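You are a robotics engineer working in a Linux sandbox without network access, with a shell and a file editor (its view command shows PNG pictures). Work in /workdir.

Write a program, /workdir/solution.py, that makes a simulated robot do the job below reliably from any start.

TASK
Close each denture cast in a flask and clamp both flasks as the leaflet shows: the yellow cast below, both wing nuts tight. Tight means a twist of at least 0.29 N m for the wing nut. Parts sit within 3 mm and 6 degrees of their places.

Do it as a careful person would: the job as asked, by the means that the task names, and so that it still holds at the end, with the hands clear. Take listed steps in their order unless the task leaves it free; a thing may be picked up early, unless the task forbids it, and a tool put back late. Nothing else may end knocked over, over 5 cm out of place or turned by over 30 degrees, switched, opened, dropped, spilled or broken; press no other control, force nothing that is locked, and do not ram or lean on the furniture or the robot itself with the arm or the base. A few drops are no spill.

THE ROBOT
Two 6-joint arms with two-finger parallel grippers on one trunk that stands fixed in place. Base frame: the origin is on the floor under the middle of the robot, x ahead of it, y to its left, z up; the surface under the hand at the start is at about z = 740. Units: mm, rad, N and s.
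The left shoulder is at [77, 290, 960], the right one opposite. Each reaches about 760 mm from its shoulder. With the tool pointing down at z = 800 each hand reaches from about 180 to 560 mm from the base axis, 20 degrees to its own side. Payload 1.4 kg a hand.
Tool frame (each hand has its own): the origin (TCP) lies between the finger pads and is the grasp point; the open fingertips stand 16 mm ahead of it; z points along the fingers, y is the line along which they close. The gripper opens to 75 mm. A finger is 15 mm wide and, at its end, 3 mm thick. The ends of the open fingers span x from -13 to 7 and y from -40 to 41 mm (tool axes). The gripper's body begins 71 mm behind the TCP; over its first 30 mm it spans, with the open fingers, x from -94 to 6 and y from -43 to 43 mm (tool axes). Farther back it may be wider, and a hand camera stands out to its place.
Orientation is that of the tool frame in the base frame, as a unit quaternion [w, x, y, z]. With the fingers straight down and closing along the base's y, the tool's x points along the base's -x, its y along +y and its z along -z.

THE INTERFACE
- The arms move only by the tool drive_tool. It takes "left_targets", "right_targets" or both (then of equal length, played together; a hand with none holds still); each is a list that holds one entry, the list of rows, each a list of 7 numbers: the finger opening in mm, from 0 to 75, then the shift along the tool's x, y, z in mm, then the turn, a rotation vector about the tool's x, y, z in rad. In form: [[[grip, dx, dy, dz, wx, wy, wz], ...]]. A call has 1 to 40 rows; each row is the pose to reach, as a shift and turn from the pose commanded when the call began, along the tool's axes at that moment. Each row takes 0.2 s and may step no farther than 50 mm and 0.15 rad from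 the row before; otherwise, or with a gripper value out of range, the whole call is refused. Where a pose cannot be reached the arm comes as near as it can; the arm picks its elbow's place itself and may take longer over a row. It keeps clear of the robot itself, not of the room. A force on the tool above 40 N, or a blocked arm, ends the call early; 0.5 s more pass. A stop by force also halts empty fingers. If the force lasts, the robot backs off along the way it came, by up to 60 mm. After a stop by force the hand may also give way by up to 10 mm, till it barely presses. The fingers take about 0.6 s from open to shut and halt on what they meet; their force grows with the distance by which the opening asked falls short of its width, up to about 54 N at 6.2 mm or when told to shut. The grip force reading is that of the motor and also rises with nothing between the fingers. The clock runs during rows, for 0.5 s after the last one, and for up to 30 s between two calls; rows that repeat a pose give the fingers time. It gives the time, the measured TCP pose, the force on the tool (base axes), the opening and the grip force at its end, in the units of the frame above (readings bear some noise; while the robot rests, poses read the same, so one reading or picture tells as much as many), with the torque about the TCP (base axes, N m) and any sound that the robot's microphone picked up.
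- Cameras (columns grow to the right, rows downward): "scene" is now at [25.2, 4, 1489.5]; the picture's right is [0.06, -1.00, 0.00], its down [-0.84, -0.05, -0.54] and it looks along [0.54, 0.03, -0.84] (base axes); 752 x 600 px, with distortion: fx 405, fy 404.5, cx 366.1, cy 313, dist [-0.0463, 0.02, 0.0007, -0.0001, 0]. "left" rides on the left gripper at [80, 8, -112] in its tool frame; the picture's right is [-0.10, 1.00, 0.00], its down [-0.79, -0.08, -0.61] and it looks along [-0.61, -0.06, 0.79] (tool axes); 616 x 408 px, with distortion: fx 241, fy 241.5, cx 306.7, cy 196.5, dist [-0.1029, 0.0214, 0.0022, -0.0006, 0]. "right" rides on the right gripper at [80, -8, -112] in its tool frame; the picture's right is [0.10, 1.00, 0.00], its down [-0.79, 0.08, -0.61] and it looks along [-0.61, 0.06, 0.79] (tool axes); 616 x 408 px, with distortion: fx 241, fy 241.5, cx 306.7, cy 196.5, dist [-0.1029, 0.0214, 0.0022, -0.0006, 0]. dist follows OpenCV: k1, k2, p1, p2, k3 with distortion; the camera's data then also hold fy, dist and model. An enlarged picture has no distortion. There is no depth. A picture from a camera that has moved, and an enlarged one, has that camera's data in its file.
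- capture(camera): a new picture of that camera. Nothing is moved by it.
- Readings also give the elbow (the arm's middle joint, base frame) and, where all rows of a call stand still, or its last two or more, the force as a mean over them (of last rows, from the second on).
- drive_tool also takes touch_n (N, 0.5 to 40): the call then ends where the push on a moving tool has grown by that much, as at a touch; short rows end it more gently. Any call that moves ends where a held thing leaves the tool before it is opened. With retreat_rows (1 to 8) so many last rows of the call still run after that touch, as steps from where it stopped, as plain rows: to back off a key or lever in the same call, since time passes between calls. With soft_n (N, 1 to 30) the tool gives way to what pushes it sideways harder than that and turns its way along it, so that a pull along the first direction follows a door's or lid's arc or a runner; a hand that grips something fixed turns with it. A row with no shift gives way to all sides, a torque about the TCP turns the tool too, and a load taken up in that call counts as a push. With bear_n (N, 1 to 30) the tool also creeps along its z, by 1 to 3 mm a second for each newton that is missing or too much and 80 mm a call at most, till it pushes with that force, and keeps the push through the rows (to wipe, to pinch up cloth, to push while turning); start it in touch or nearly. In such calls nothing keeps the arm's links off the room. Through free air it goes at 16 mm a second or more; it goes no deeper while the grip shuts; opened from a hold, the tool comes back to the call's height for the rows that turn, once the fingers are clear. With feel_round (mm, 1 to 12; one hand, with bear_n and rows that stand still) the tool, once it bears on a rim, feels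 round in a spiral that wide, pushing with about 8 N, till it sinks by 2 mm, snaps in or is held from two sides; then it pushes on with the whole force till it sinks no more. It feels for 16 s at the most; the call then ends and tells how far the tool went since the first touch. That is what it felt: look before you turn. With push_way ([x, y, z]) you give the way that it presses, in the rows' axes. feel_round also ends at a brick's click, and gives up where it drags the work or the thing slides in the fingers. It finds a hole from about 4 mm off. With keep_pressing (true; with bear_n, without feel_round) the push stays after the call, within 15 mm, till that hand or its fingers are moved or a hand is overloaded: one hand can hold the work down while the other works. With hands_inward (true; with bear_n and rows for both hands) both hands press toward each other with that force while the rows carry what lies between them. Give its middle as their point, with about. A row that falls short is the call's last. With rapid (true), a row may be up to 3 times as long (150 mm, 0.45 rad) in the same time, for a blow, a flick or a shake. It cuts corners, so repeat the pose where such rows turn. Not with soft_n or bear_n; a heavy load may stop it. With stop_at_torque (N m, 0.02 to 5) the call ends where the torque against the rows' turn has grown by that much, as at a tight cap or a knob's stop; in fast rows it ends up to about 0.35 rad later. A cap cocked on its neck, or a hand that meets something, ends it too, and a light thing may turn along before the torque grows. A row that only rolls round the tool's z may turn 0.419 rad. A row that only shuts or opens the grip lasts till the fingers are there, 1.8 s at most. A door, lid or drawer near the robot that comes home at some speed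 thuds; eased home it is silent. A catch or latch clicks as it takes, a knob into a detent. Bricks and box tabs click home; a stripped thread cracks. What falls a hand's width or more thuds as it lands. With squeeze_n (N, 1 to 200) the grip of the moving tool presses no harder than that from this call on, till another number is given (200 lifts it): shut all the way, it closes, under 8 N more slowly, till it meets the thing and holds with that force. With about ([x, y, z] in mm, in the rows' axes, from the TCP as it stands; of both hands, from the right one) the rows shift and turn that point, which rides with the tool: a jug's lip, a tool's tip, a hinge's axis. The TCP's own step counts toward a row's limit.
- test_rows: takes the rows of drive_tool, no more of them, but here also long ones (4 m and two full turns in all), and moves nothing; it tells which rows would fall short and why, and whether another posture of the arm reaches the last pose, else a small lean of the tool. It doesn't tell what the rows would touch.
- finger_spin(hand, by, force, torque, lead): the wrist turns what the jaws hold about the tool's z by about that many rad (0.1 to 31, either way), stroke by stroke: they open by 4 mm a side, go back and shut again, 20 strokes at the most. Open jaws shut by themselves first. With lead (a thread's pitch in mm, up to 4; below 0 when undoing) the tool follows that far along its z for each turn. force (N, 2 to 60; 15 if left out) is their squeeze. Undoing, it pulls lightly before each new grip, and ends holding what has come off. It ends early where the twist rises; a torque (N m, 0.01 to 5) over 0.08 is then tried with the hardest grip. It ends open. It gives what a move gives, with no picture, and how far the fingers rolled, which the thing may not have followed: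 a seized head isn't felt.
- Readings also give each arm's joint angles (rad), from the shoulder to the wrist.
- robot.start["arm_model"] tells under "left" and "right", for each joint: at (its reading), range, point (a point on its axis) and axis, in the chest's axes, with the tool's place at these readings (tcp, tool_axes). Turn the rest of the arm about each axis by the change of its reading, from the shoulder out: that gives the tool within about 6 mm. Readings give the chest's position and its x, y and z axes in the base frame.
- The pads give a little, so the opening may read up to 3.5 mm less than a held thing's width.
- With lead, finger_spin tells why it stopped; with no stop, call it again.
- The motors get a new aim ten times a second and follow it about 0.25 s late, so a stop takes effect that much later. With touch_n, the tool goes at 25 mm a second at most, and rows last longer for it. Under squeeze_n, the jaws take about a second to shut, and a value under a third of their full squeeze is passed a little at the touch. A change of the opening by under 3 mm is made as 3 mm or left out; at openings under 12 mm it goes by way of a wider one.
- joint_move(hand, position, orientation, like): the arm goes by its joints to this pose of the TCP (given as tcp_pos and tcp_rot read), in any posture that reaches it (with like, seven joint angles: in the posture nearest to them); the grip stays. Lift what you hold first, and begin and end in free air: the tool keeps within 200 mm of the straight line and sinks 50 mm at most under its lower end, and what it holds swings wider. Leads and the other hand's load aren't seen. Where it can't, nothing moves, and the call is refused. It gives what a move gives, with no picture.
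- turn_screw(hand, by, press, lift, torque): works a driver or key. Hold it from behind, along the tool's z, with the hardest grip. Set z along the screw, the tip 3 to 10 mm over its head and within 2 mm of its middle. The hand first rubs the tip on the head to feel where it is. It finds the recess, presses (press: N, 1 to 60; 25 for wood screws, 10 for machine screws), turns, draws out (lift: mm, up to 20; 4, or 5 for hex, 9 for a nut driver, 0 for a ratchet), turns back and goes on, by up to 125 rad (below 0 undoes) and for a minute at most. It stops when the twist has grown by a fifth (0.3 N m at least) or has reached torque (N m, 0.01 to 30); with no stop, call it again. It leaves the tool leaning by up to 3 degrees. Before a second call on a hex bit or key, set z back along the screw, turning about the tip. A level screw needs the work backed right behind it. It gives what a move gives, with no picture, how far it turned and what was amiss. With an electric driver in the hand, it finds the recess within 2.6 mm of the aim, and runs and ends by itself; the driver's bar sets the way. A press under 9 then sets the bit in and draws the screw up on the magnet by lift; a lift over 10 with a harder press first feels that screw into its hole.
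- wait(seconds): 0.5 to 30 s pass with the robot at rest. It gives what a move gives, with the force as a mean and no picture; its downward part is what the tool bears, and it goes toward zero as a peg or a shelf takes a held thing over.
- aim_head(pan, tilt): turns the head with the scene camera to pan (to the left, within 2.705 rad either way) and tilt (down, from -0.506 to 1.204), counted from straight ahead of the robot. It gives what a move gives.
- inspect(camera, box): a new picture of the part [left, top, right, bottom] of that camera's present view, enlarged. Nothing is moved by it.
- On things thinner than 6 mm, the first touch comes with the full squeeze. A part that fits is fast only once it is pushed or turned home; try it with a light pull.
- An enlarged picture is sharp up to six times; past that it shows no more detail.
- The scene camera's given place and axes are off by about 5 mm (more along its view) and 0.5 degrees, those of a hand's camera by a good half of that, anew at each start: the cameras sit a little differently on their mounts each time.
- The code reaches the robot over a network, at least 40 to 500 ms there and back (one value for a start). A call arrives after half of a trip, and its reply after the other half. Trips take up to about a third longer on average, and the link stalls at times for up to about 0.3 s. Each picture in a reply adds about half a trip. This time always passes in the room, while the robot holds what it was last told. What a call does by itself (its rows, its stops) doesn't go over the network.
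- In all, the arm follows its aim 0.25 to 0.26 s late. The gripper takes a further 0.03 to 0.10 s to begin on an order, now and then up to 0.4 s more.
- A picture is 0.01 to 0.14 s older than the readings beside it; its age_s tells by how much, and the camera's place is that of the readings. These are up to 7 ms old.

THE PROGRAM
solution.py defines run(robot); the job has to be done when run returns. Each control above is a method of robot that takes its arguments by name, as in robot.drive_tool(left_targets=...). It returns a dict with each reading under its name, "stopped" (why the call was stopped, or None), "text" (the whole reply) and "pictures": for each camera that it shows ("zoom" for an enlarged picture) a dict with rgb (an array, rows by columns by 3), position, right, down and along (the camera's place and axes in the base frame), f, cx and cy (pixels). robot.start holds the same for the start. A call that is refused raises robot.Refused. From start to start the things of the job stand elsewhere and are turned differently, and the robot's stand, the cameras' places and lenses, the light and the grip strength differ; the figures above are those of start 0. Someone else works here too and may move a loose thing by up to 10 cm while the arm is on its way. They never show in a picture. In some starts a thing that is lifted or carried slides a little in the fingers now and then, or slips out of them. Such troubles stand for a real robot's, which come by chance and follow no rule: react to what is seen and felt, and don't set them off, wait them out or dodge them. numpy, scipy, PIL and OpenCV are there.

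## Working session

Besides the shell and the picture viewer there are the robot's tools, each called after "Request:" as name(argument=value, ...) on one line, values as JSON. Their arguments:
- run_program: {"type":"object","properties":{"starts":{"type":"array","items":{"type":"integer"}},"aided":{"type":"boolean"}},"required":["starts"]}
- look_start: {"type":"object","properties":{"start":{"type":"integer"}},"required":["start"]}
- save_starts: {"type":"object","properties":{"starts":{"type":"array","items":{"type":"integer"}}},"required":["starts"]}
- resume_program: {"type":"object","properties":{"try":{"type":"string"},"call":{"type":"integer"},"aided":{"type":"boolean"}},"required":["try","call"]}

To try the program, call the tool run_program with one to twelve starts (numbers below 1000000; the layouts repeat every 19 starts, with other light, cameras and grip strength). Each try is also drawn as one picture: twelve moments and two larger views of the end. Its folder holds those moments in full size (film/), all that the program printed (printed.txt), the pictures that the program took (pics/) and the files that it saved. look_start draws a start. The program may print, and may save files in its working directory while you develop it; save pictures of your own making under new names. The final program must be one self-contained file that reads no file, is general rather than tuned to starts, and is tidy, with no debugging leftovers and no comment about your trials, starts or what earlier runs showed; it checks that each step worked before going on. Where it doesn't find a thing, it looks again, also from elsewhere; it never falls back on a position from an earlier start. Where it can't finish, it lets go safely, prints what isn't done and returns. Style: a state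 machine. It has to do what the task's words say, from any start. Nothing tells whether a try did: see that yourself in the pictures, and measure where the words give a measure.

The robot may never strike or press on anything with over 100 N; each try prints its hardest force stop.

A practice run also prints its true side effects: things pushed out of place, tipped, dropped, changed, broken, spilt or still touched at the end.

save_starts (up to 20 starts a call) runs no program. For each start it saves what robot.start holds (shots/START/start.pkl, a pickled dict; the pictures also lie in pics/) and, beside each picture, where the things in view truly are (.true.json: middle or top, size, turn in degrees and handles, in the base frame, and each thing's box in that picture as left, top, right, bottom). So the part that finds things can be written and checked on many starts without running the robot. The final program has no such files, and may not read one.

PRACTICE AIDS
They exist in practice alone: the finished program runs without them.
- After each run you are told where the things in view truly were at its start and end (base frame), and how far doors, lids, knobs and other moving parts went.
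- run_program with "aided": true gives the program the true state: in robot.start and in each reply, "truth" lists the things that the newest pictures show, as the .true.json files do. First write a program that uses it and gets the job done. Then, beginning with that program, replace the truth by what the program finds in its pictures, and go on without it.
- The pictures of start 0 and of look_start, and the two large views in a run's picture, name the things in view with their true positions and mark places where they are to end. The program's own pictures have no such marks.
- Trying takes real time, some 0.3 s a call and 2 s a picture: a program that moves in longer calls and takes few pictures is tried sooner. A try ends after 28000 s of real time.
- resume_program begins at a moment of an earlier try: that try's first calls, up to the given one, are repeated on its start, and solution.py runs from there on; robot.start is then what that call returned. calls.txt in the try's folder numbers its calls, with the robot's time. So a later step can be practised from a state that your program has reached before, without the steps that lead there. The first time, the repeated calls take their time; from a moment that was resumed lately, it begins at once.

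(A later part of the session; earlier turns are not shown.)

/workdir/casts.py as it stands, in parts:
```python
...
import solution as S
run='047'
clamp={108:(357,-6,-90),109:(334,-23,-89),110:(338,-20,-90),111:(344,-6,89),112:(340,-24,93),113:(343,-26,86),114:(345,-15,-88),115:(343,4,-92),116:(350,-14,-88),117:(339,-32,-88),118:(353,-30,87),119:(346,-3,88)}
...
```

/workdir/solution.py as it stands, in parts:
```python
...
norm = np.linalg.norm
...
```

Request:
run_program(starts=[120,121,122,123,124,125,126,127,128,129,130,131])

```text
start 120: the program ran to its end; ended at 2021 s after 924 calls; force stops 0; side effects: none; picture: runs/048_start120/film.png
truly, at the start (base frame, mm): flask clamp middle [462.0, 6.0, 838.0], turned -96.0 degrees; flask bottom middle [328.0, 241.0, 753.0], turned -8.0 degrees; yellow denture cast middle [490.0, -449.0, 753.0], turned 33.0 degrees; flask ring middle [371.0, 466.0, 756.0], turned 36.0 degrees; flask lid middle [330.0, -203.0, 745.0], turned -161.0 degrees; flask bottom middle [452.0, 183.0, 753.0], turned -80.0 degrees; blue denture cast middle [484.0, -339.0, 753.0], turned 11.0 degrees; flask ring middle [565.0, 300.0, 756.0], turned -90.0 degrees; flask lid middle [473.0, -167.0, 745.0], turned -122.0 degrees; pressure plate middle [314.0, 5.0, 745.0], turned -83.0 degrees; red yoke middle [576.0, -137.0, 746.0], turned -99.0 degrees; green spring middle [606.0, 75.0, 755.0], turned -99.0 degrees; green spring middle [558.0, 468.0, 755.0], turned 92.0 degrees; wing nut middle [555.0, 195.0, 751.0], turned 132.0 degrees; wing nut middle [699.0, 365.0, 751.0], turned 7.0 degrees
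truly, at the end (base frame, mm): flask clamp middle [337.0, -16.0, 838.0], turned -93.0 degrees; flask bottom middle [336.0, -16.0, 767.0], turned -94.0 degrees; flask ring middle [335.0, -16.0, 792.0], turned -93.0 degrees; flask lid middle [336.0, -17.0, 866.0], turned -92.0 degrees; flask bottom middle [336.0, -17.0, 826.0], turned -93.0 degrees; flask ring middle [337.0, -17.0, 851.0], turned -92.0 degrees; flask lid middle [335.0, -17.0, 807.0], turned -93.0 degrees; pressure plate middle [337.0, -17.0, 877.0], turned -93.0 degrees; red yoke middle [337.0, -16.0, 918.0], turned -93.0 degrees; green spring middle [334.0, -84.0, 897.0], turned -161.0 degrees; green spring middle [341.0, 52.0, 897.0], turned 36.0 degrees; wing nut middle [341.0, 52.0, 935.0], turned 177.0 degrees; wing nut middle [334.0, -84.0, 935.0], turned -146.0 degrees; green cast middle [338.0, -850.0, 753.0], turned -84.0 degrees
take: stopped in row 6 (right hand): the held thing left the tool; the commanded pose is now the measured one
the plate has slipped out of the hand
set_down: stopped in row 16 (left hand): the held thing left the tool; the commanded pose is now the measured one
the plate has slipped out of the hand
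put_on: stopped in row 6 (left hand): the held thing left the tool; the commanded pose is now the measured one
the bottom has slipped out of the hand
put_on: stopped in row 9 (left hand): the held thing left the tool; the commanded pose is now the measured one
the bottom has slipped out of the hand
take: the plate has been moved
take: the plate has been moved
no plate is within reach
Both flasks are clamped and both wing nuts are tight.

start 121: the program ran to its end; ended at 1976 s after 920 calls; force stops 0; side effects: none; picture: runs/048_start121/film.png
truly, at the start (base frame, mm): flask clamp middle [512.0, -34.0, 838.0], turned -70.0 degrees; flask bottom middle [354.0, 243.0, 753.0], turned -10.0 degrees; yellow denture cast middle [394.0, -383.0, 753.0], turned 165.0 degrees; flask ring middle [461.0, 411.0, 756.0], turned -180.0 degrees; flask lid middle [398.0, -230.0, 745.0], turned -90.0 degrees; flask bottom middle [540.0, 135.0, 753.0], turned 172.0 degrees; blue denture cast middle [534.0, -384.0, 753.0], turned 177.0 degrees; flask ring middle [551.0, 284.0, 756.0], turned 96.0 degrees; flask lid middle [499.0, -250.0, 745.0], turned -90.0 degrees; pressure plate middle [374.0, -83.0, 745.0], turned -91.0 degrees; red yoke middle [627.0, -312.0, 746.0], turned 100.0 degrees; green spring middle [555.0, 412.0, 755.0], turned 171.0 degrees; green spring middle [407.0, 137.0, 755.0], turned -74.0 degrees; wing nut middle [736.0, 247.0, 751.0], turned 52.0 degrees; wing nut middle [710.0, 88.0, 751.0], turned 92.0 degrees
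truly, at the end (base frame, mm): flask clamp middle [358.0, -5.0, 838.0], turned -87.0 degrees; flask bottom middle [356.0, -4.0, 767.0], turned -87.0 degrees; flask ring middle [356.0, -5.0, 792.0], turned -87.0 degrees; flask lid middle [355.0, -5.0, 807.0], turned -87.0 degrees; flask bottom middle [356.0, -5.0, 826.0], turned -87.0 degrees; flask ring middle [356.0, -5.0, 851.0], turned -87.0 degrees; flask lid middle [356.0, -5.0, 866.0], turned -88.0 degrees; pressure plate middle [358.0, -6.0, 877.0], turned -87.0 degrees; red yoke middle [358.0, -5.0, 918.0], turned -87.0 degrees; green spring middle [362.0, -74.0, 897.0], turned 115.0 degrees; green spring middle [355.0, 63.0, 897.0], turned -77.0 degrees; wing nut middle [355.0, 63.0, 935.0], turned -12.0 degrees; wing nut middle [362.0, -73.0, 935.0], turned 34.0 degrees
put_on: stopped in row 9 (left hand): the held thing left the tool; the commanded pose is now the measured one
the ring has slipped out of the hand
put_on: the spring does not go on
Both flasks are clamped and both wing nuts are tight.

start 122: the program ran to its end; ended at 1899 s after 1019 calls; force stops 0; side effects: none; picture: runs/048_start122/film.png
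truly, at the start (base frame, mm): flask clamp middle [503.0, -32.0, 838.0], turned -93.0 degrees; flask bottom middle [399.0, 130.0, 753.0], turned -90.0 degrees; yellow denture cast middle [382.0, -403.0, 753.0], turned 140.0 degrees; flask ring middle [405.0, 345.0, 756.0], turned 77.0 degrees; flask lid middle [394.0, -248.0, 745.0], turned -170.0 degrees; flask bottom middle [517.0, 145.0, 753.0], turned 178.0 degrees; blue denture cast middle [596.0, -384.0, 753.0], turned -14.0 degrees; flask ring middle [569.0, 266.0, 756.0], turned 97.0 degrees; flask lid middle [519.0, -254.0, 745.0], turned 85.0 degrees; pressure plate middle [365.0, -75.0, 745.0], turned -99.0 degrees; red yoke middle [630.0, -233.0, 746.0], turned -105.0 degrees; green spring middle [624.0, -22.0, 755.0], turned 103.0 degrees; green spring middle [330.0, 54.0, 755.0], turned 91.0 degrees; wing nut middle [453.0, 247.0, 751.0], turned 8.0 degrees; wing nut middle [667.0, 310.0, 751.0], turned 73.0 degrees
truly, at the end (base frame, mm): flask clamp middle [359.0, -7.0, 838.0], turned -91.0 degrees; flask bottom middle [356.0, -7.0, 767.0], turned -92.0 degrees; flask ring middle [356.0, -7.0, 792.0], turned -92.0 degrees; flask lid middle [356.0, -8.0, 807.0], turned -92.0 degrees; flask bottom middle [356.0, -8.0, 826.0], turned -91.0 degrees; flask ring middle [356.0, -8.0, 851.0], turned -90.0 degrees; flask lid middle [356.0, -8.0, 866.0], turned -91.0 degrees; pressure plate middle [359.0, -8.0, 877.0], turned -91.0 degrees; red yoke middle [358.0, -8.0, 918.0], turned -91.0 degrees; green spring middle [357.0, -75.0, 897.0], turned -172.0 degrees; green spring middle [360.0, 61.0, 897.0], turned 111.0 degrees; wing nut middle [360.0, 61.0, 935.0], turned -30.0 degrees; wing nut middle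 [358.0, -75.0, 935.0], turned 94.0 degrees
set_down: stopped in row 20 (left hand): the held thing left the tool; the commanded pose is now the measured one
the bottom has slipped out of the hand
put_on: stopped in row 5 (left hand): the held thing left the tool; the commanded pose is now the measured one
the bottom has slipped out of the hand
take: the yellow cast is not where it was
Both flasks are clamped and both wing nuts are tight.

start 123: the program ran to its end; ended at 1707 s after 737 calls; force stops 0; side effects: none; picture: runs/048_start123/film.png
truly, at the start (base frame, mm): flask clamp middle [512.0, -38.0, 838.0], turned 104.0 degrees; flask bottom middle [300.0, 154.0, 753.0], turned -114.0 degrees; yellow denture cast middle [452.0, -445.0, 753.0], turned -47.0 degrees; flask ring middle [313.0, 379.0, 756.0], turned -145.0 degrees; flask lid middle [289.0, -186.0, 745.0], turned -157.0 degrees; flask bottom middle [462.0, 154.0, 753.0], turned 87.0 degrees; blue denture cast middle [322.0, -392.0, 753.0], turned -30.0 degrees; flask ring middle [499.0, 283.0, 756.0], turned 106.0 degrees; flask lid middle [438.0, -238.0, 745.0], turned 70.0 degrees; pressure plate middle [333.0, 27.0, 745.0], turned 6.0 degrees; red yoke middle [584.0, -299.0, 746.0], turned 42.0 degrees; green spring middle [400.0, 241.0, 755.0], turned 32.0 degrees; green spring middle [631.0, 314.0, 755.0], turned -82.0 degrees; wing nut middle [431.0, 389.0, 751.0], turned 126.0 degrees; wing nut middle [471.0, 458.0, 751.0], turned -10.0 degrees; leaflet middle [727.0, 29.0, 873.0], turned -86.0 degrees
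truly, at the end (base frame, mm): flask clamp middle [343.0, -22.0, 838.0], turned 90.0 degrees; flask bottom middle [343.0, -22.0, 826.0], turned 91.0 degrees; flask ring middle [343.0, -21.0, 792.0], turned 90.0 degrees; flask lid middle [343.0, -22.0, 866.0], turned 90.0 degrees; flask bottom middle [343.0, -21.0, 767.0], turned 90.0 degrees; flask ring middle [343.0, -22.0, 851.0], turned 90.0 degrees; flask lid middle [343.0, -22.0, 807.0], turned 90.0 degrees; pressure plate middle [343.0, -22.0, 877.0], turned 89.0 degrees; red yoke middle [343.0, -22.0, 918.0], turned 90.0 degrees; green spring middle [342.0, 46.0, 897.0], turned 68.0 degrees; green spring middle [342.0, -91.0, 897.0], turned -33.0 degrees; wing nut middle [342.0, -90.0, 935.0], turned -135.0 degrees; wing nut middle [343.0, 46.0, 935.0], turned -43.0 degrees; green cast middle [288.0, -850.0, 753.0], turned -84.0 degrees
Both flasks are clamped and both wing nuts are tight.

start 124: the program ran to its end; ended at 1788 s after 911 calls; force stops 0; side effects: none; picture: runs/048_start124/film.png
truly, at the start (base frame, mm): flask clamp middle [502.0, -58.0, 838.0], turned -90.0 degrees; flask bottom middle [391.0, 188.0, 753.0], turned -1.0 degrees; yellow denture cast middle [374.0, -378.0, 753.0], turned 72.0 degrees; flask ring middle [386.0, 369.0, 756.0], turned -147.0 degrees; flask lid middle [375.0, -196.0, 745.0], turned -84.0 degrees; flask bottom middle [552.0, 118.0, 753.0], turned 163.0 degrees; blue denture cast middle [578.0, -474.0, 753.0], turned -50.0 degrees; flask ring middle [580.0, 344.0, 756.0], turned -134.0 degrees; flask lid middle [520.0, -305.0, 745.0], turned 94.0 degrees; pressure plate middle [380.0, 31.0, 745.0], turned 97.0 degrees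; red yoke middle [691.0, -375.0, 746.0], turned -74.0 degrees; green spring middle [573.0, -210.0, 755.0], turned -44.0 degrees; green spring middle [480.0, 229.0, 755.0], turned -93.0 degrees; wing nut middle [607.0, -26.0, 751.0], turned 142.0 degrees; wing nut middle [622.0, 225.0, 751.0], turned -40.0 degrees
truly, at the end (base frame, mm): flask clamp middle [360.0, -2.0, 838.0], turned -89.0 degrees; flask bottom middle [358.0, -1.0, 767.0], turned -89.0 degrees; flask ring middle [358.0, -1.0, 792.0], turned -89.0 degrees; flask lid middle [357.0, -1.0, 807.0], turned -89.0 degrees; flask bottom middle [357.0, -2.0, 826.0], turned -88.0 degrees; flask ring middle [357.0, -2.0, 851.0], turned -88.0 degrees; flask lid middle [357.0, -2.0, 866.0], turned -88.0 degrees; pressure plate middle [360.0, -2.0, 877.0], turned 91.0 degrees; red yoke middle [360.0, -2.0, 918.0], turned 91.0 degrees; green spring middle [362.0, -70.0, 897.0], turned 1.0 degrees; green spring middle [359.0, 66.0, 897.0], turned 130.0 degrees; wing nut middle [362.0, -70.0, 935.0], turned -93.0 degrees; wing nut middle [359.0, 66.0, 935.0], turned -54.0 degrees
Both flasks are clamped and both wing nuts are tight.

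start 125: the program ran to its end; ended at 1695 s after 891 calls; force stops 0; side effects: none; picture: runs/048_start125/film.png
truly, at the start (base frame, mm): flask clamp middle [476.0, -45.0, 838.0], turned -89.0 degrees; flask bottom middle [336.0, 217.0, 753.0], turned -173.0 degrees; yellow denture cast middle [326.0, -407.0, 753.0], turned -105.0 degrees; flask ring middle [314.0, 383.0, 756.0], turned 137.0 degrees; flask lid middle [323.0, -169.0, 745.0], turned -74.0 degrees; flask bottom middle [575.0, 116.0, 753.0], turned 171.0 degrees; blue denture cast middle [460.0, -378.0, 753.0], turned -105.0 degrees; flask ring middle [498.0, 284.0, 756.0], turned -79.0 degrees; flask lid middle [461.0, -238.0, 745.0], turned 168.0 degrees; pressure plate middle [361.0, 60.0, 745.0], turned -80.0 degrees; red yoke middle [632.0, -344.0, 746.0], turned 67.0 degrees; green spring middle [603.0, -118.0, 755.0], turned 128.0 degrees; green spring middle [672.0, 218.0, 755.0], turned -146.0 degrees; wing nut middle [647.0, -86.0, 751.0], turned 93.0 degrees; wing nut middle [615.0, 418.0, 751.0], turned 131.0 degrees
truly, at the end (base frame, mm): flask clamp middle [337.0, 15.0, 838.0], turned -88.0 degrees; flask bottom middle [335.0, 16.0, 767.0], turned -88.0 degrees; flask ring middle [334.0, 16.0, 792.0], turned -88.0 degrees; flask lid middle [334.0, 16.0, 807.0], turned -88.0 degrees; flask bottom middle [334.0, 17.0, 826.0], turned -86.0 degrees; flask ring middle [335.0, 17.0, 851.0], turned -85.0 degrees; flask lid middle [335.0, 17.0, 866.0], turned -85.0 degrees; pressure plate middle [337.0, 15.0, 877.0], turned -88.0 degrees; red yoke middle [336.0, 15.0, 918.0], turned 92.0 degrees; green spring middle [339.0, -53.0, 897.0], turned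 -99.0 degrees; green spring middle [334.0, 83.0, 897.0], turned -49.0 degrees; wing nut middle [340.0, -53.0, 935.0], turned -120.0 degrees; wing nut middle [334.0, 83.0, 935.0], turned -57.0 degrees; green cast middle [338.0, -850.0, 753.0], turned -84.0 degrees
put_on: stopped in row 9 (left hand): the held thing left the tool; the commanded pose is now the measured one
the ring has slipped out of the hand
Both flasks are clamped and both wing nuts are tight.

start 126: the program ran to its end; ended at 1893 s after 874 calls; force stops 0; side effects: none; picture: runs/048_start126/film.png
truly, at the start (base frame, mm): flask clamp middle [468.0, 8.0, 838.0], turned -86.0 degrees; flask bottom middle [364.0, 176.0, 753.0], turned -173.0 degrees; yellow denture cast middle [426.0, -371.0, 753.0], turned 131.0 degrees; flask ring middle [330.0, 394.0, 756.0], turned 173.0 degrees; flask lid middle [359.0, -169.0, 745.0], turned -95.0 degrees; flask bottom middle [587.0, 210.0, 753.0], turned -96.0 degrees; blue denture cast middle [483.0, -203.0, 753.0], turned 141.0 degrees; flask ring middle [718.0, 305.0, 756.0], turned 141.0 degrees; flask lid middle [599.0, -11.0, 745.0], turned -95.0 degrees; pressure plate middle [303.0, 3.0, 745.0], turned 93.0 degrees; red yoke middle [595.0, -231.0, 746.0], turned -71.0 degrees; green spring middle [301.0, 261.0, 755.0], turned 174.0 degrees; green spring middle [415.0, 406.0, 755.0], turned -113.0 degrees; wing nut middle [510.0, 403.0, 751.0], turned -54.0 degrees; wing nut middle [603.0, 315.0, 751.0], turned 123.0 degrees
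truly, at the end (base frame, mm): flask clamp middle [341.0, -7.0, 838.0], turned -93.0 degrees; flask bottom middle [338.0, -6.0, 767.0], turned -93.0 degrees; flask ring middle [338.0, -6.0, 792.0], turned -93.0 degrees; flask lid middle [338.0, -7.0, 807.0], turned -93.0 degrees; flask bottom middle [339.0, -6.0, 826.0], turned -92.0 degrees; flask ring middle [339.0, -6.0, 851.0], turned -91.0 degrees; flask lid middle [339.0, -6.0, 866.0], turned -91.0 degrees; pressure plate middle [341.0, -7.0, 877.0], turned 87.0 degrees; red yoke middle [341.0, -7.0, 918.0], turned 87.0 degrees; green spring middle [344.0, 61.0, 896.0], turned 83.0 degrees; green spring middle [336.0, -75.0, 897.0], turned 80.0 degrees; wing nut middle [345.0, 61.0, 935.0], turned -94.0 degrees; wing nut middle [337.0, -75.0, 935.0], turned 125.0 degrees; green cast middle [338.0, -850.0, 753.0], turned -84.0 degrees
Both flasks are clamped and both wing nuts are tight.

start 127: the program ran to its end; ended at 1870 s after 945 calls; force stops 0; side effects: none; picture: runs/048_start127/film.png
truly, at the start (base frame, mm): flask clamp middle [553.0, -92.0, 838.0], turned -10.0 degrees; flask bottom middle [393.0, 138.0, 753.0], turned -73.0 degrees; yellow denture cast middle [444.0, -307.0, 753.0], turned 62.0 degrees; flask ring middle [387.0, 264.0, 756.0], turned -87.0 degrees; flask lid middle [387.0, -191.0, 745.0], turned -82.0 degrees; flask bottom middle [635.0, 315.0, 753.0], turned -88.0 degrees; blue denture cast middle [500.0, -441.0, 753.0], turned -15.0 degrees; flask ring middle [515.0, 405.0, 756.0], turned 95.0 degrees; flask lid middle [622.0, -429.0, 745.0], turned 28.0 degrees; pressure plate middle [378.0, -35.0, 745.0], turned -102.0 degrees; red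 yoke middle [682.0, -330.0, 746.0], turned -176.0 degrees; green spring middle [426.0, 398.0, 755.0], turned 30.0 degrees; green spring middle [502.0, 239.0, 755.0], turned 133.0 degrees; wing nut middle [756.0, 293.0, 751.0], turned 5.0 degrees; wing nut middle [501.0, 34.0, 751.0], turned 4.0 degrees
truly, at the end (base frame, mm): flask clamp middle [354.0, -14.0, 838.0], turned -90.0 degrees; flask bottom middle [352.0, -13.0, 767.0], turned -90.0 degrees; flask ring middle [351.0, -14.0, 851.0], turned -89.0 degrees; flask lid middle [351.0, -13.0, 807.0], turned -90.0 degrees; flask bottom middle [351.0, -14.0, 826.0], turned -89.0 degrees; flask ring middle [351.0, -13.0, 792.0], turned -90.0 degrees; flask lid middle [350.0, -14.0, 866.0], turned -89.0 degrees; pressure plate middle [353.0, -14.0, 877.0], turned -90.0 degrees; red yoke middle [354.0, -14.0, 918.0], turned -90.0 degrees; green spring middle [354.0, 55.0, 897.0], turned 40.0 degrees; green spring middle [354.0, -82.0, 897.0], turned 131.0 degrees; wing nut middle [354.0, -82.0, 935.0], turned 75.0 degrees; wing nut middle [354.0, 54.0, 935.0], turned -44.0 degrees
put_on: stopped in row 8 (right hand): the held thing left the tool; the commanded pose is now the measured one
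the yellow cast has slipped out of the hand
put_on: the yellow cast does not go on
Both flasks are clamped and both wing nuts are tight.

start 128: the program ran to its end; ended at 1969 s after 833 calls; force stops 0; side effects: none; picture: runs/048_start128/film.png
truly, at the start (base frame, mm): flask clamp middle [485.0, -212.0, 838.0], turned -87.0 degrees; flask bottom middle [319.0, 5.0, 753.0], turned -138.0 degrees; yellow denture cast middle [353.0, -507.0, 753.0], turned 43.0 degrees; flask ring middle [318.0, 170.0, 756.0], turned -117.0 degrees; flask lid middle [315.0, -367.0, 745.0], turned 3.0 degrees; flask bottom middle [486.0, 30.0, 753.0], turned 146.0 degrees; blue denture cast middle [490.0, -540.0, 753.0], turned 12.0 degrees; flask ring middle [513.0, 204.0, 756.0], turned 93.0 degrees; flask lid middle [494.0, -387.0, 745.0], turned 162.0 degrees; pressure plate middle [334.0, -195.0, 745.0], turned -126.0 degrees; red yoke middle [617.0, -531.0, 746.0], turned -136.0 degrees; green spring middle [550.0, -65.0, 755.0], turned -88.0 degrees; green spring middle [626.0, -78.0, 755.0], turned -94.0 degrees; wing nut middle [630.0, -126.0, 751.0], turned -20.0 degrees; wing nut middle [723.0, 182.0, 751.0], turned 87.0 degrees
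truly, at the end (base frame, mm): flask clamp middle [329.0, -14.0, 838.0], turned -91.0 degrees; flask bottom middle [326.0, -14.0, 767.0], turned -91.0 degrees; flask ring middle [326.0, -14.0, 792.0], turned -92.0 degrees; flask lid middle [326.0, -14.0, 866.0], turned -90.0 degrees; flask bottom middle [326.0, -14.0, 826.0], turned -91.0 degrees; flask ring middle [326.0, -14.0, 851.0], turned -91.0 degrees; flask lid middle [326.0, -14.0, 807.0], turned -92.0 degrees; pressure plate middle [329.0, -14.0, 877.0], turned -92.0 degrees; red yoke middle [329.0, -15.0, 918.0], turned -91.0 degrees; green spring middle [331.0, 54.0, 897.0], turned -50.0 degrees; green spring middle [327.0, -82.0, 897.0], turned -91.0 degrees; wing nut middle [327.0, -82.0, 935.0], turned 38.0 degrees; wing nut middle [330.0, 54.0, 935.0], turned 154.0 degrees
take: the bottom is not where it was
put_on: stopped in row 6 (right hand): the held thing left the tool; the commanded pose is now the measured one
the lid has slipped out of the hand
Both flasks are clamped and both wing nuts are tight.

start 129: the program ran to its end; ended at 1981 s after 981 calls; force stops 0; side effects: none; picture: runs/048_start129/film.png
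truly, at the start (base frame, mm): flask clamp middle [476.0, -216.0, 838.0], turned -93.0 degrees; flask bottom middle [442.0, 190.0, 753.0], turned -5.0 degrees; yellow denture cast middle [313.0, -544.0, 753.0], turned 175.0 degrees; flask ring middle [302.0, 116.0, 756.0], turned -118.0 degrees; flask lid middle [335.0, -357.0, 745.0], turned -113.0 degrees; flask bottom middle [483.0, 24.0, 753.0], turned 21.0 degrees; blue denture cast middle [588.0, -445.0, 753.0], turned 13.0 degrees; flask ring middle [608.0, -9.0, 756.0], turned -99.0 degrees; flask lid middle [468.0, -376.0, 745.0], turned -97.0 degrees; pressure plate middle [353.0, -161.0, 745.0], turned 78.0 degrees; red yoke middle [607.0, -584.0, 746.0], turned -104.0 degrees; green spring middle [558.0, 190.0, 755.0], turned -116.0 degrees; green spring middle [643.0, -243.0, 755.0], turned -49.0 degrees; wing nut middle [667.0, 94.0, 751.0], turned -103.0 degrees; wing nut middle [548.0, 260.0, 751.0], turned 37.0 degrees
truly, at the end (base frame, mm): flask clamp middle [341.0, -19.0, 838.0], turned -88.0 degrees; flask bottom middle [338.0, -19.0, 826.0], turned -86.0 degrees; flask ring middle [338.0, -19.0, 792.0], turned -88.0 degrees; flask lid middle [338.0, -19.0, 866.0], turned -86.0 degrees; flask bottom middle [338.0, -19.0, 767.0], turned -88.0 degrees; flask ring middle [338.0, -19.0, 851.0], turned -87.0 degrees; flask lid middle [337.0, -19.0, 807.0], turned -87.0 degrees; pressure plate middle [341.0, -19.0, 877.0], turned 92.0 degrees; red yoke middle [341.0, -19.0, 918.0], turned 92.0 degrees; green spring middle [337.0, 48.0, 897.0], turned 65.0 degrees; green spring middle [343.0, -88.0, 897.0], turned 9.0 degrees; wing nut middle [344.0, -87.0, 935.0], turned -150.0 degrees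; wing nut middle [338.0, 49.0, 935.0], turned -66.0 degrees
put_on: stopped in row 23 (left hand): the held thing left the tool; the commanded pose is now the measured one
the bottom has slipped out of the hand
take: stopped in row 8 (right hand): the held thing left the tool; the commanded pose is now the measured one
the yellow cast has slipped out of the hand
put_on: stopped in row 8 (left hand): the held thing left the tool; the commanded pose is now the measured one
the ring has slipped out of the hand
put_on: stopped in row 8 (right hand): the held thing left the tool; the commanded pose is now the measured one
the lid has slipped out of the hand
Both flasks are clamped and both wing nuts are tight.

start 130: the program ran to its end; ended at 1890 s after 923 calls; force stops 0; side effects: none; picture: runs/048_start130/film.png
truly, at the start (base frame, mm): flask clamp middle [520.0, -179.0, 838.0], turned 3.0 degrees; flask bottom middle [290.0, 50.0, 753.0], turned 11.0 degrees; yellow denture cast middle [428.0, -553.0, 753.0], turned -137.0 degrees; flask ring middle [282.0, 194.0, 756.0], turned -145.0 degrees; flask lid middle [302.0, -357.0, 745.0], turned 176.0 degrees; flask bottom middle [433.0, 110.0, 753.0], turned 132.0 degrees; blue denture cast middle [321.0, -466.0, 753.0], turned 91.0 degrees; flask ring middle [632.0, 271.0, 756.0], turned -108.0 degrees; flask lid middle [460.0, -401.0, 745.0], turned -10.0 degrees; pressure plate middle [286.0, -196.0, 745.0], turned -67.0 degrees; red yoke middle [569.0, -377.0, 746.0], turned -83.0 degrees; green spring middle [373.0, -182.0, 755.0], turned 107.0 degrees; green spring middle [534.0, 231.0, 755.0], turned 72.0 degrees; wing nut middle [467.0, -47.0, 751.0], turned 21.0 degrees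; wing nut middle [541.0, 146.0, 751.0], turned 72.0 degrees
truly, at the end (base frame, mm): flask clamp middle [352.0, -4.0, 838.0], turned 88.0 degrees; flask bottom middle [352.0, -4.0, 767.0], turned 88.0 degrees; flask ring middle [352.0, -4.0, 792.0], turned 88.0 degrees; flask lid middle [352.0, -4.0, 866.0], turned 87.0 degrees; flask bottom middle [352.0, -4.0, 826.0], turned 87.0 degrees; flask ring middle [353.0, -4.0, 851.0], turned 87.0 degrees; flask lid middle [353.0, -5.0, 807.0], turned 88.0 degrees; pressure plate middle [351.0, -4.0, 877.0], turned -93.0 degrees; red yoke middle [351.0, -4.0, 918.0], turned 88.0 degrees; green spring middle [349.0, -72.0, 897.0], turned 4.0 degrees; green spring middle [354.0, 63.0, 897.0], turned -111.0 degrees; wing nut middle [354.0, 64.0, 935.0], turned 151.0 degrees; wing nut middle [349.0, -72.0, 935.0], turned 52.0 degrees
check: the bottom sits badly
Both flasks are clamped and both wing nuts are tight.

start 131: the program ran to its end; ended at 1814 s after 896 calls; force stops 0; side effects: none; picture: runs/048_start131/film.png
truly, at the start (base frame, mm): flask clamp middle [481.0, -113.0, 838.0], turned 88.0 degrees; flask bottom middle [291.0, 54.0, 753.0], turned -165.0 degrees; yellow denture cast middle [309.0, -520.0, 753.0], turned -18.0 degrees; flask ring middle [317.0, 359.0, 756.0], turned -86.0 degrees; flask lid middle [293.0, -365.0, 745.0], turned -148.0 degrees; flask bottom middle [470.0, 181.0, 753.0], turned -14.0 degrees; blue denture cast middle [448.0, -431.0, 753.0], turned -142.0 degrees; flask ring middle [680.0, 213.0, 756.0], turned -99.0 degrees; flask lid middle [341.0, -185.0, 745.0], turned -62.0 degrees; pressure plate middle [289.0, -61.0, 745.0],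 turned 179.0 degrees; red yoke middle [640.0, -415.0, 746.0], turned -134.0 degrees; green spring middle [382.0, 151.0, 755.0], turned -127.0 degrees; green spring middle [602.0, -69.0, 755.0], turned 62.0 degrees; wing nut middle [572.0, 32.0, 751.0], turned -99.0 degrees; wing nut middle [466.0, 34.0, 751.0], turned -93.0 degrees
truly, at the end (base frame, mm): flask clamp middle [347.0, -9.0, 838.0], turned 94.0 degrees; flask bottom middle [348.0, -8.0, 826.0], turned 94.0 degrees; flask ring middle [348.0, -8.0, 792.0], turned 94.0 degrees; flask lid middle [348.0, -8.0, 807.0], turned 94.0 degrees; flask bottom middle [348.0, -8.0, 767.0], turned 94.0 degrees; flask ring middle [348.0, -9.0, 851.0], turned 94.0 degrees; flask lid middle [348.0, -8.0, 866.0], turned 94.0 degrees; pressure plate middle [347.0, -9.0, 877.0], turned -86.0 degrees; red yoke middle [347.0, -9.0, 918.0], turned -86.0 degrees; green spring middle [342.0, 59.0, 897.0], turned 103.0 degrees; green spring middle [352.0, -78.0, 897.0], turned -139.0 degrees; wing nut middle [352.0, -77.0, 935.0], turned -175.0 degrees; wing nut middle [342.0, 59.0, 935.0], turned 148.0 degrees
Both flasks are clamped and both wing nuts are tight.
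```

```bash
cd /workdir; python3 - <<'P'
import numpy as np, math
# clamp; lower bottom, ring, lid; upper bottom, ring, lid; plate; yoke  (true end poses: x, y, yaw)
E={120:[(337,-16,-93),(336,-16,-94),(335,-16,-93),(335,-17,-93),(336,-17,-93),(337,-17,-92),(336,-17,-92),(337,-17,-93),(337,-16,-93)],
121:[(358,-5,-87),(356,-4,-87),(356,-5,-87),(355,-5,-87),(356,-5,-87),(356,-5,-87),(356,-5,-88),(358,-6,-87),(358,-5,-87)],
122:[(359,-7,-91),(356,-7,-92),(356,-7,-92),(356,-8,-92),(356,-8,-91),(356,-8,-90),(356,-8,-91),(359,-8,-91),(358,-8,-91)],
123:[(343,-22,90),(343,-21,90),(343,-21,90),(343,-22,90),(343,-22,91),(343,-22,90),(343,-22,90),(343,-22,89),(343,-22,90)],
124:[(360,-2,-89),(358,-1,-89),(358,-1,-89),(357,-1,-89),(357,-2,-88),(357,-2,-88),(357,-2,-88),(360,-2,91),(360,-2,91)],
125:[(337,15,-88),(335,16,-88),(334,16,-88),(334,16,-88),(334,17,-86),(335,17,-85),(335,17,-85),(337,15,-88),(336,15,92)],
126:[(341,-7,-93),(338,-6,-93),(338,-6,-93),(338,-7,-93),(339,-6,-92),(339,-6,-91),(339,-6,-91),(341,-7,87),(341,-7,87)],
127:[(354,-14,-90),(352,-13,-90),(351,-13,-90),(351,-13,-90),(351,-14,-89),(351,-14,-89),(350,-14,-89),(353,-14,-90),(354,-14,-90)],
128:[(329,-14,-91),(326,-14,-91),(326,-14,-92),(326,-14,-92),(326,-14,-91),(326,-14,-91),(326,-14,-90),(329,-14,-92),(329,-15,-91)],
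129:[(341,-19,-88),(338,-19,-88),(338,-19,-88),(337,-19,-87),(338,-19,-86),(338,-19,-87),(338,-19,-86),(341,-19,92),(341,-19,92)],
130:[(352,-4,88),(352,-4,88),(352,-4,88),(353,-5,88),(352,-4,87),(353,-4,87),(352,-4,87),(351,-4,-93),(351,-4,88)],
131:[(347,-9,94),(348,-8,94),(348,-8,94),(348,-8,94),(348,-8,94),(348,-9,94),(348,-8,94),(347,-9,-86),(347,-9,-86)]}
for s,e in E.items():
    e=np.array(e,float); a=math.radians(e[0,2]); nom=e[0,:2]-1.45*np.array([-math.sin(a),math.cos(a)])
    f=np.linalg.norm(e[1:7,:2]-nom,axis=1); b=np.linalg.norm(e[7:,:2]-e[0,:2],axis=1)
    step=np.linalg.norm(np.diff(e[1:7,:2],axis=0),axis=1)
    print(s,'most off the clamp %.1f mm'%max(f.max(),b.max()),'| off the part below %.1f mm'%step.max(),'| turn %d deg'%abs((e[1:,2]-e[0,2]+90)%180-90).max())
P
sed -i "s/^run='047'/run='048'/; s/^clamp=.*/clamp={120:(337,-16,0),121:(358,-5,0),122:(359,-7,0),123:(343,-22,0),124:(360,-2,0),125:(337,15,0),126:(341,-7,0),127:(354,-14,0),128:(329,-14,0),129:(341,-19,0),130:(352,-4,0),131:(347,-9,0)}/" casts.py; python3 casts.py; cat runs/048_start*/printed.txt | grep -c 'has slipped'; grep -l 'has slipped' runs/048_start*/printed.txt | wc -l; cmp solution.py runs/048_start131/solution.py && echo same file
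```

```text
120 most off the clamp 1.8 mm | off the part below 1.0 mm | turn 1 deg
121 most off the clamp 1.6 mm | off the part below 1.0 mm | turn 1 deg
122 most off the clamp 1.9 mm | off the part below 1.0 mm | turn 1 deg
123 most off the clamp 1.8 mm | off the part below 1.0 mm | turn 1 deg
124 most off the clamp 1.9 mm | off the part below 1.0 mm | turn 1 deg
125 most off the clamp 2.6 mm | off the part below 1.0 mm | turn 3 deg
126 most off the clamp 1.8 mm | off the part below 1.4 mm | turn 2 deg
127 most off the clamp 2.6 mm | off the part below 1.0 mm | turn 1 deg
128 most off the clamp 1.6 mm | off the part below 0.0 mm | turn 1 deg
129 most off the clamp 2.6 mm | off the part below 1.0 mm | turn 2 deg
130 most off the clamp 1.5 mm | off the part below 1.4 mm | turn 1 deg
131 most off the clamp 1.0 mm | off the part below 1.0 mm | turn 0 deg
120 [(179, 221, 11, 923), (302, 353, 16, 982), (575, 812, 28, 1062), (950, 970, 3, 1088)]
121 [(120, 175, 15, 927), (246, 305, 10, 984), (557, 560, 2, 1058), (637, 872, 23, 1091), (953, 953, 1, 1088)]
122 [(222, 265, 13, 918), (383, 426, 13, 973), (647, 1068, 58, 1058)]
123 [(106, 149, 12, 922), (226, 295, 15, 983), (430, 787, 39, 1048)]
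124 [(141, 201, 11, 924), (319, 376, 11, 983), (572, 752, 24, 1064), (822, 839, 2, 1064), (913, 937, 3, 1055)]
125 [(129, 193, 12, 927), (298, 341, 13, 985), (555, 936, 40, 1061)]
126 [(131, 192, 20, 940), (286, 343, 11, 987), (522, 545, 5, 1059), (851, 903, 4, 1055)]
127 [(227, 310, 30, 920), (407, 441, 7, 978), (615, 801, 24, 1064)]
128 [(179, 215, 9, 921), (327, 364, 10, 979), (539, 880, 37, 1073)]
129 [(201, 259, 11, 919), (333, 351, 9, 991), (413, 423, 5, 991), (660, 752, 9, 1072), (1006, 1006, 1, 1083)]
130 [(194, 271, 20, 919), (428, 466, 11, 982), (635, 652, 5, 1066), (726, 726, 1, 1062), (820, 975, 17, 1078)]
131 [(165, 228, 13, 924), (338, 399, 12, 982), (610, 749, 14, 1065), (925, 942, 2, 1089)]
14
7
same file
```

View /workdir/casts_048.png

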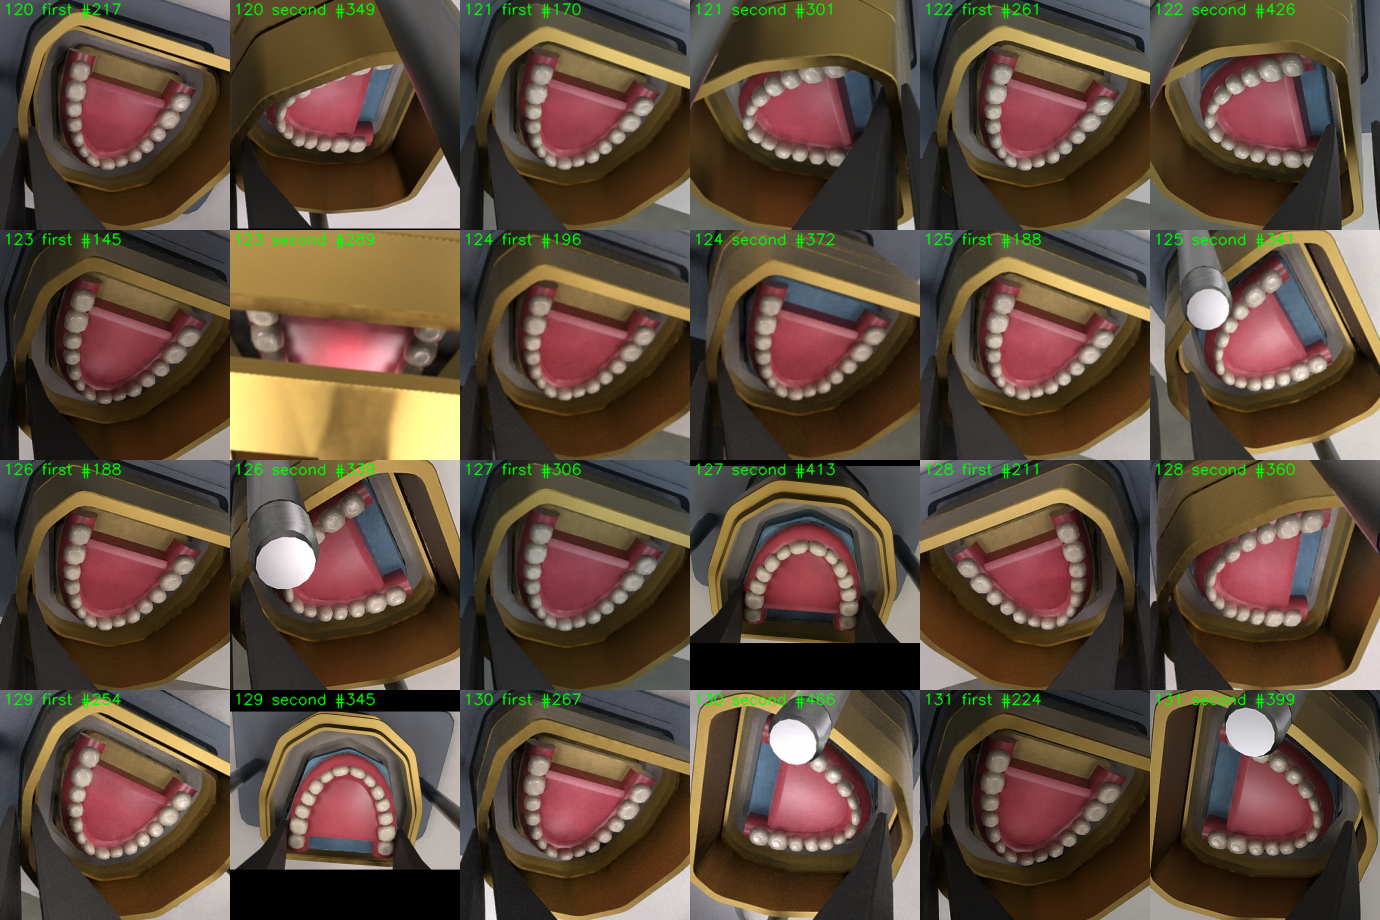

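View /workdir/runs/048_start120/film.png

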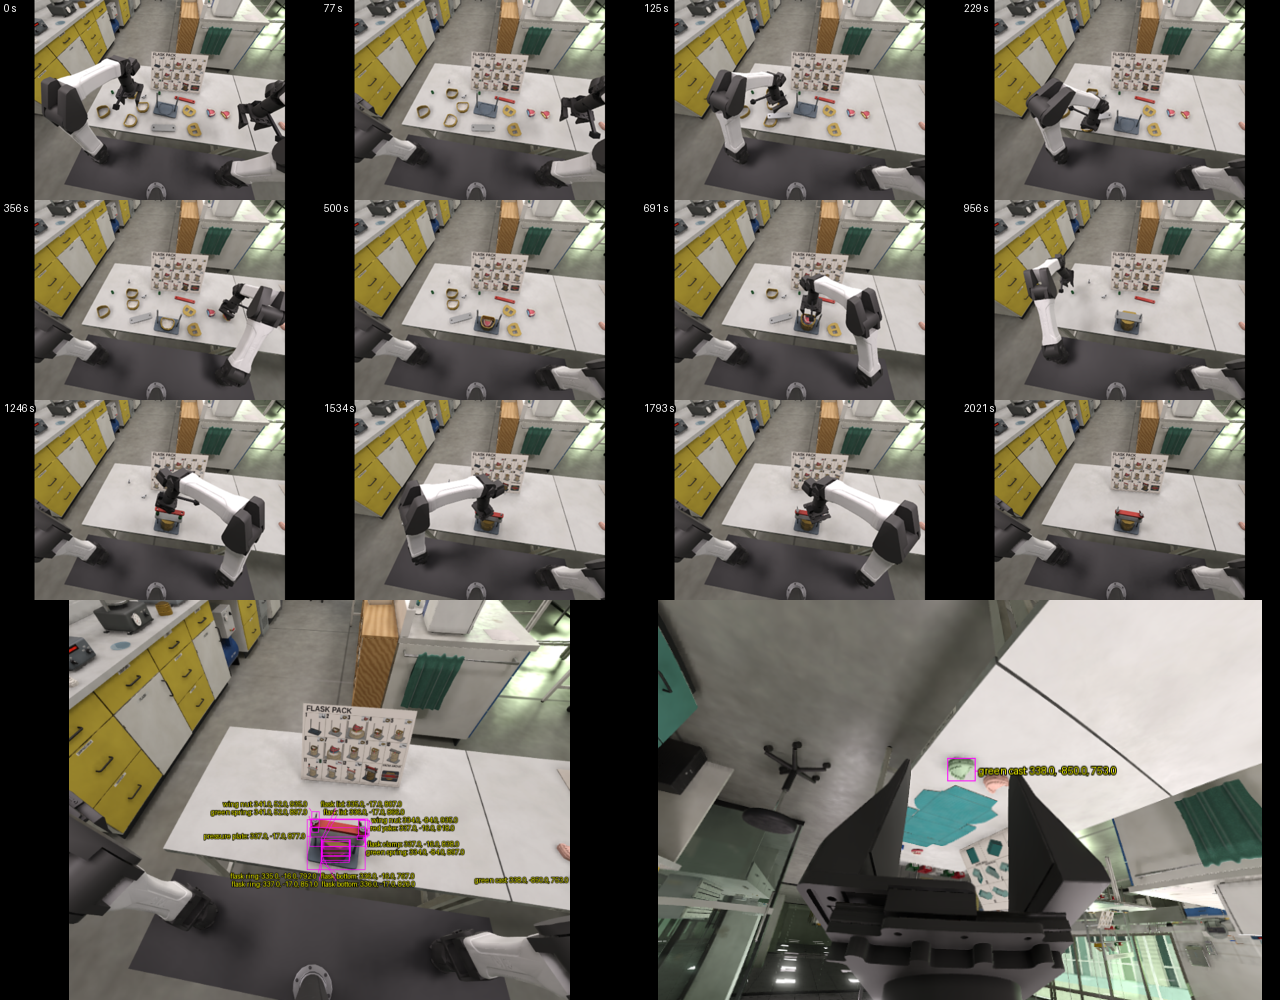

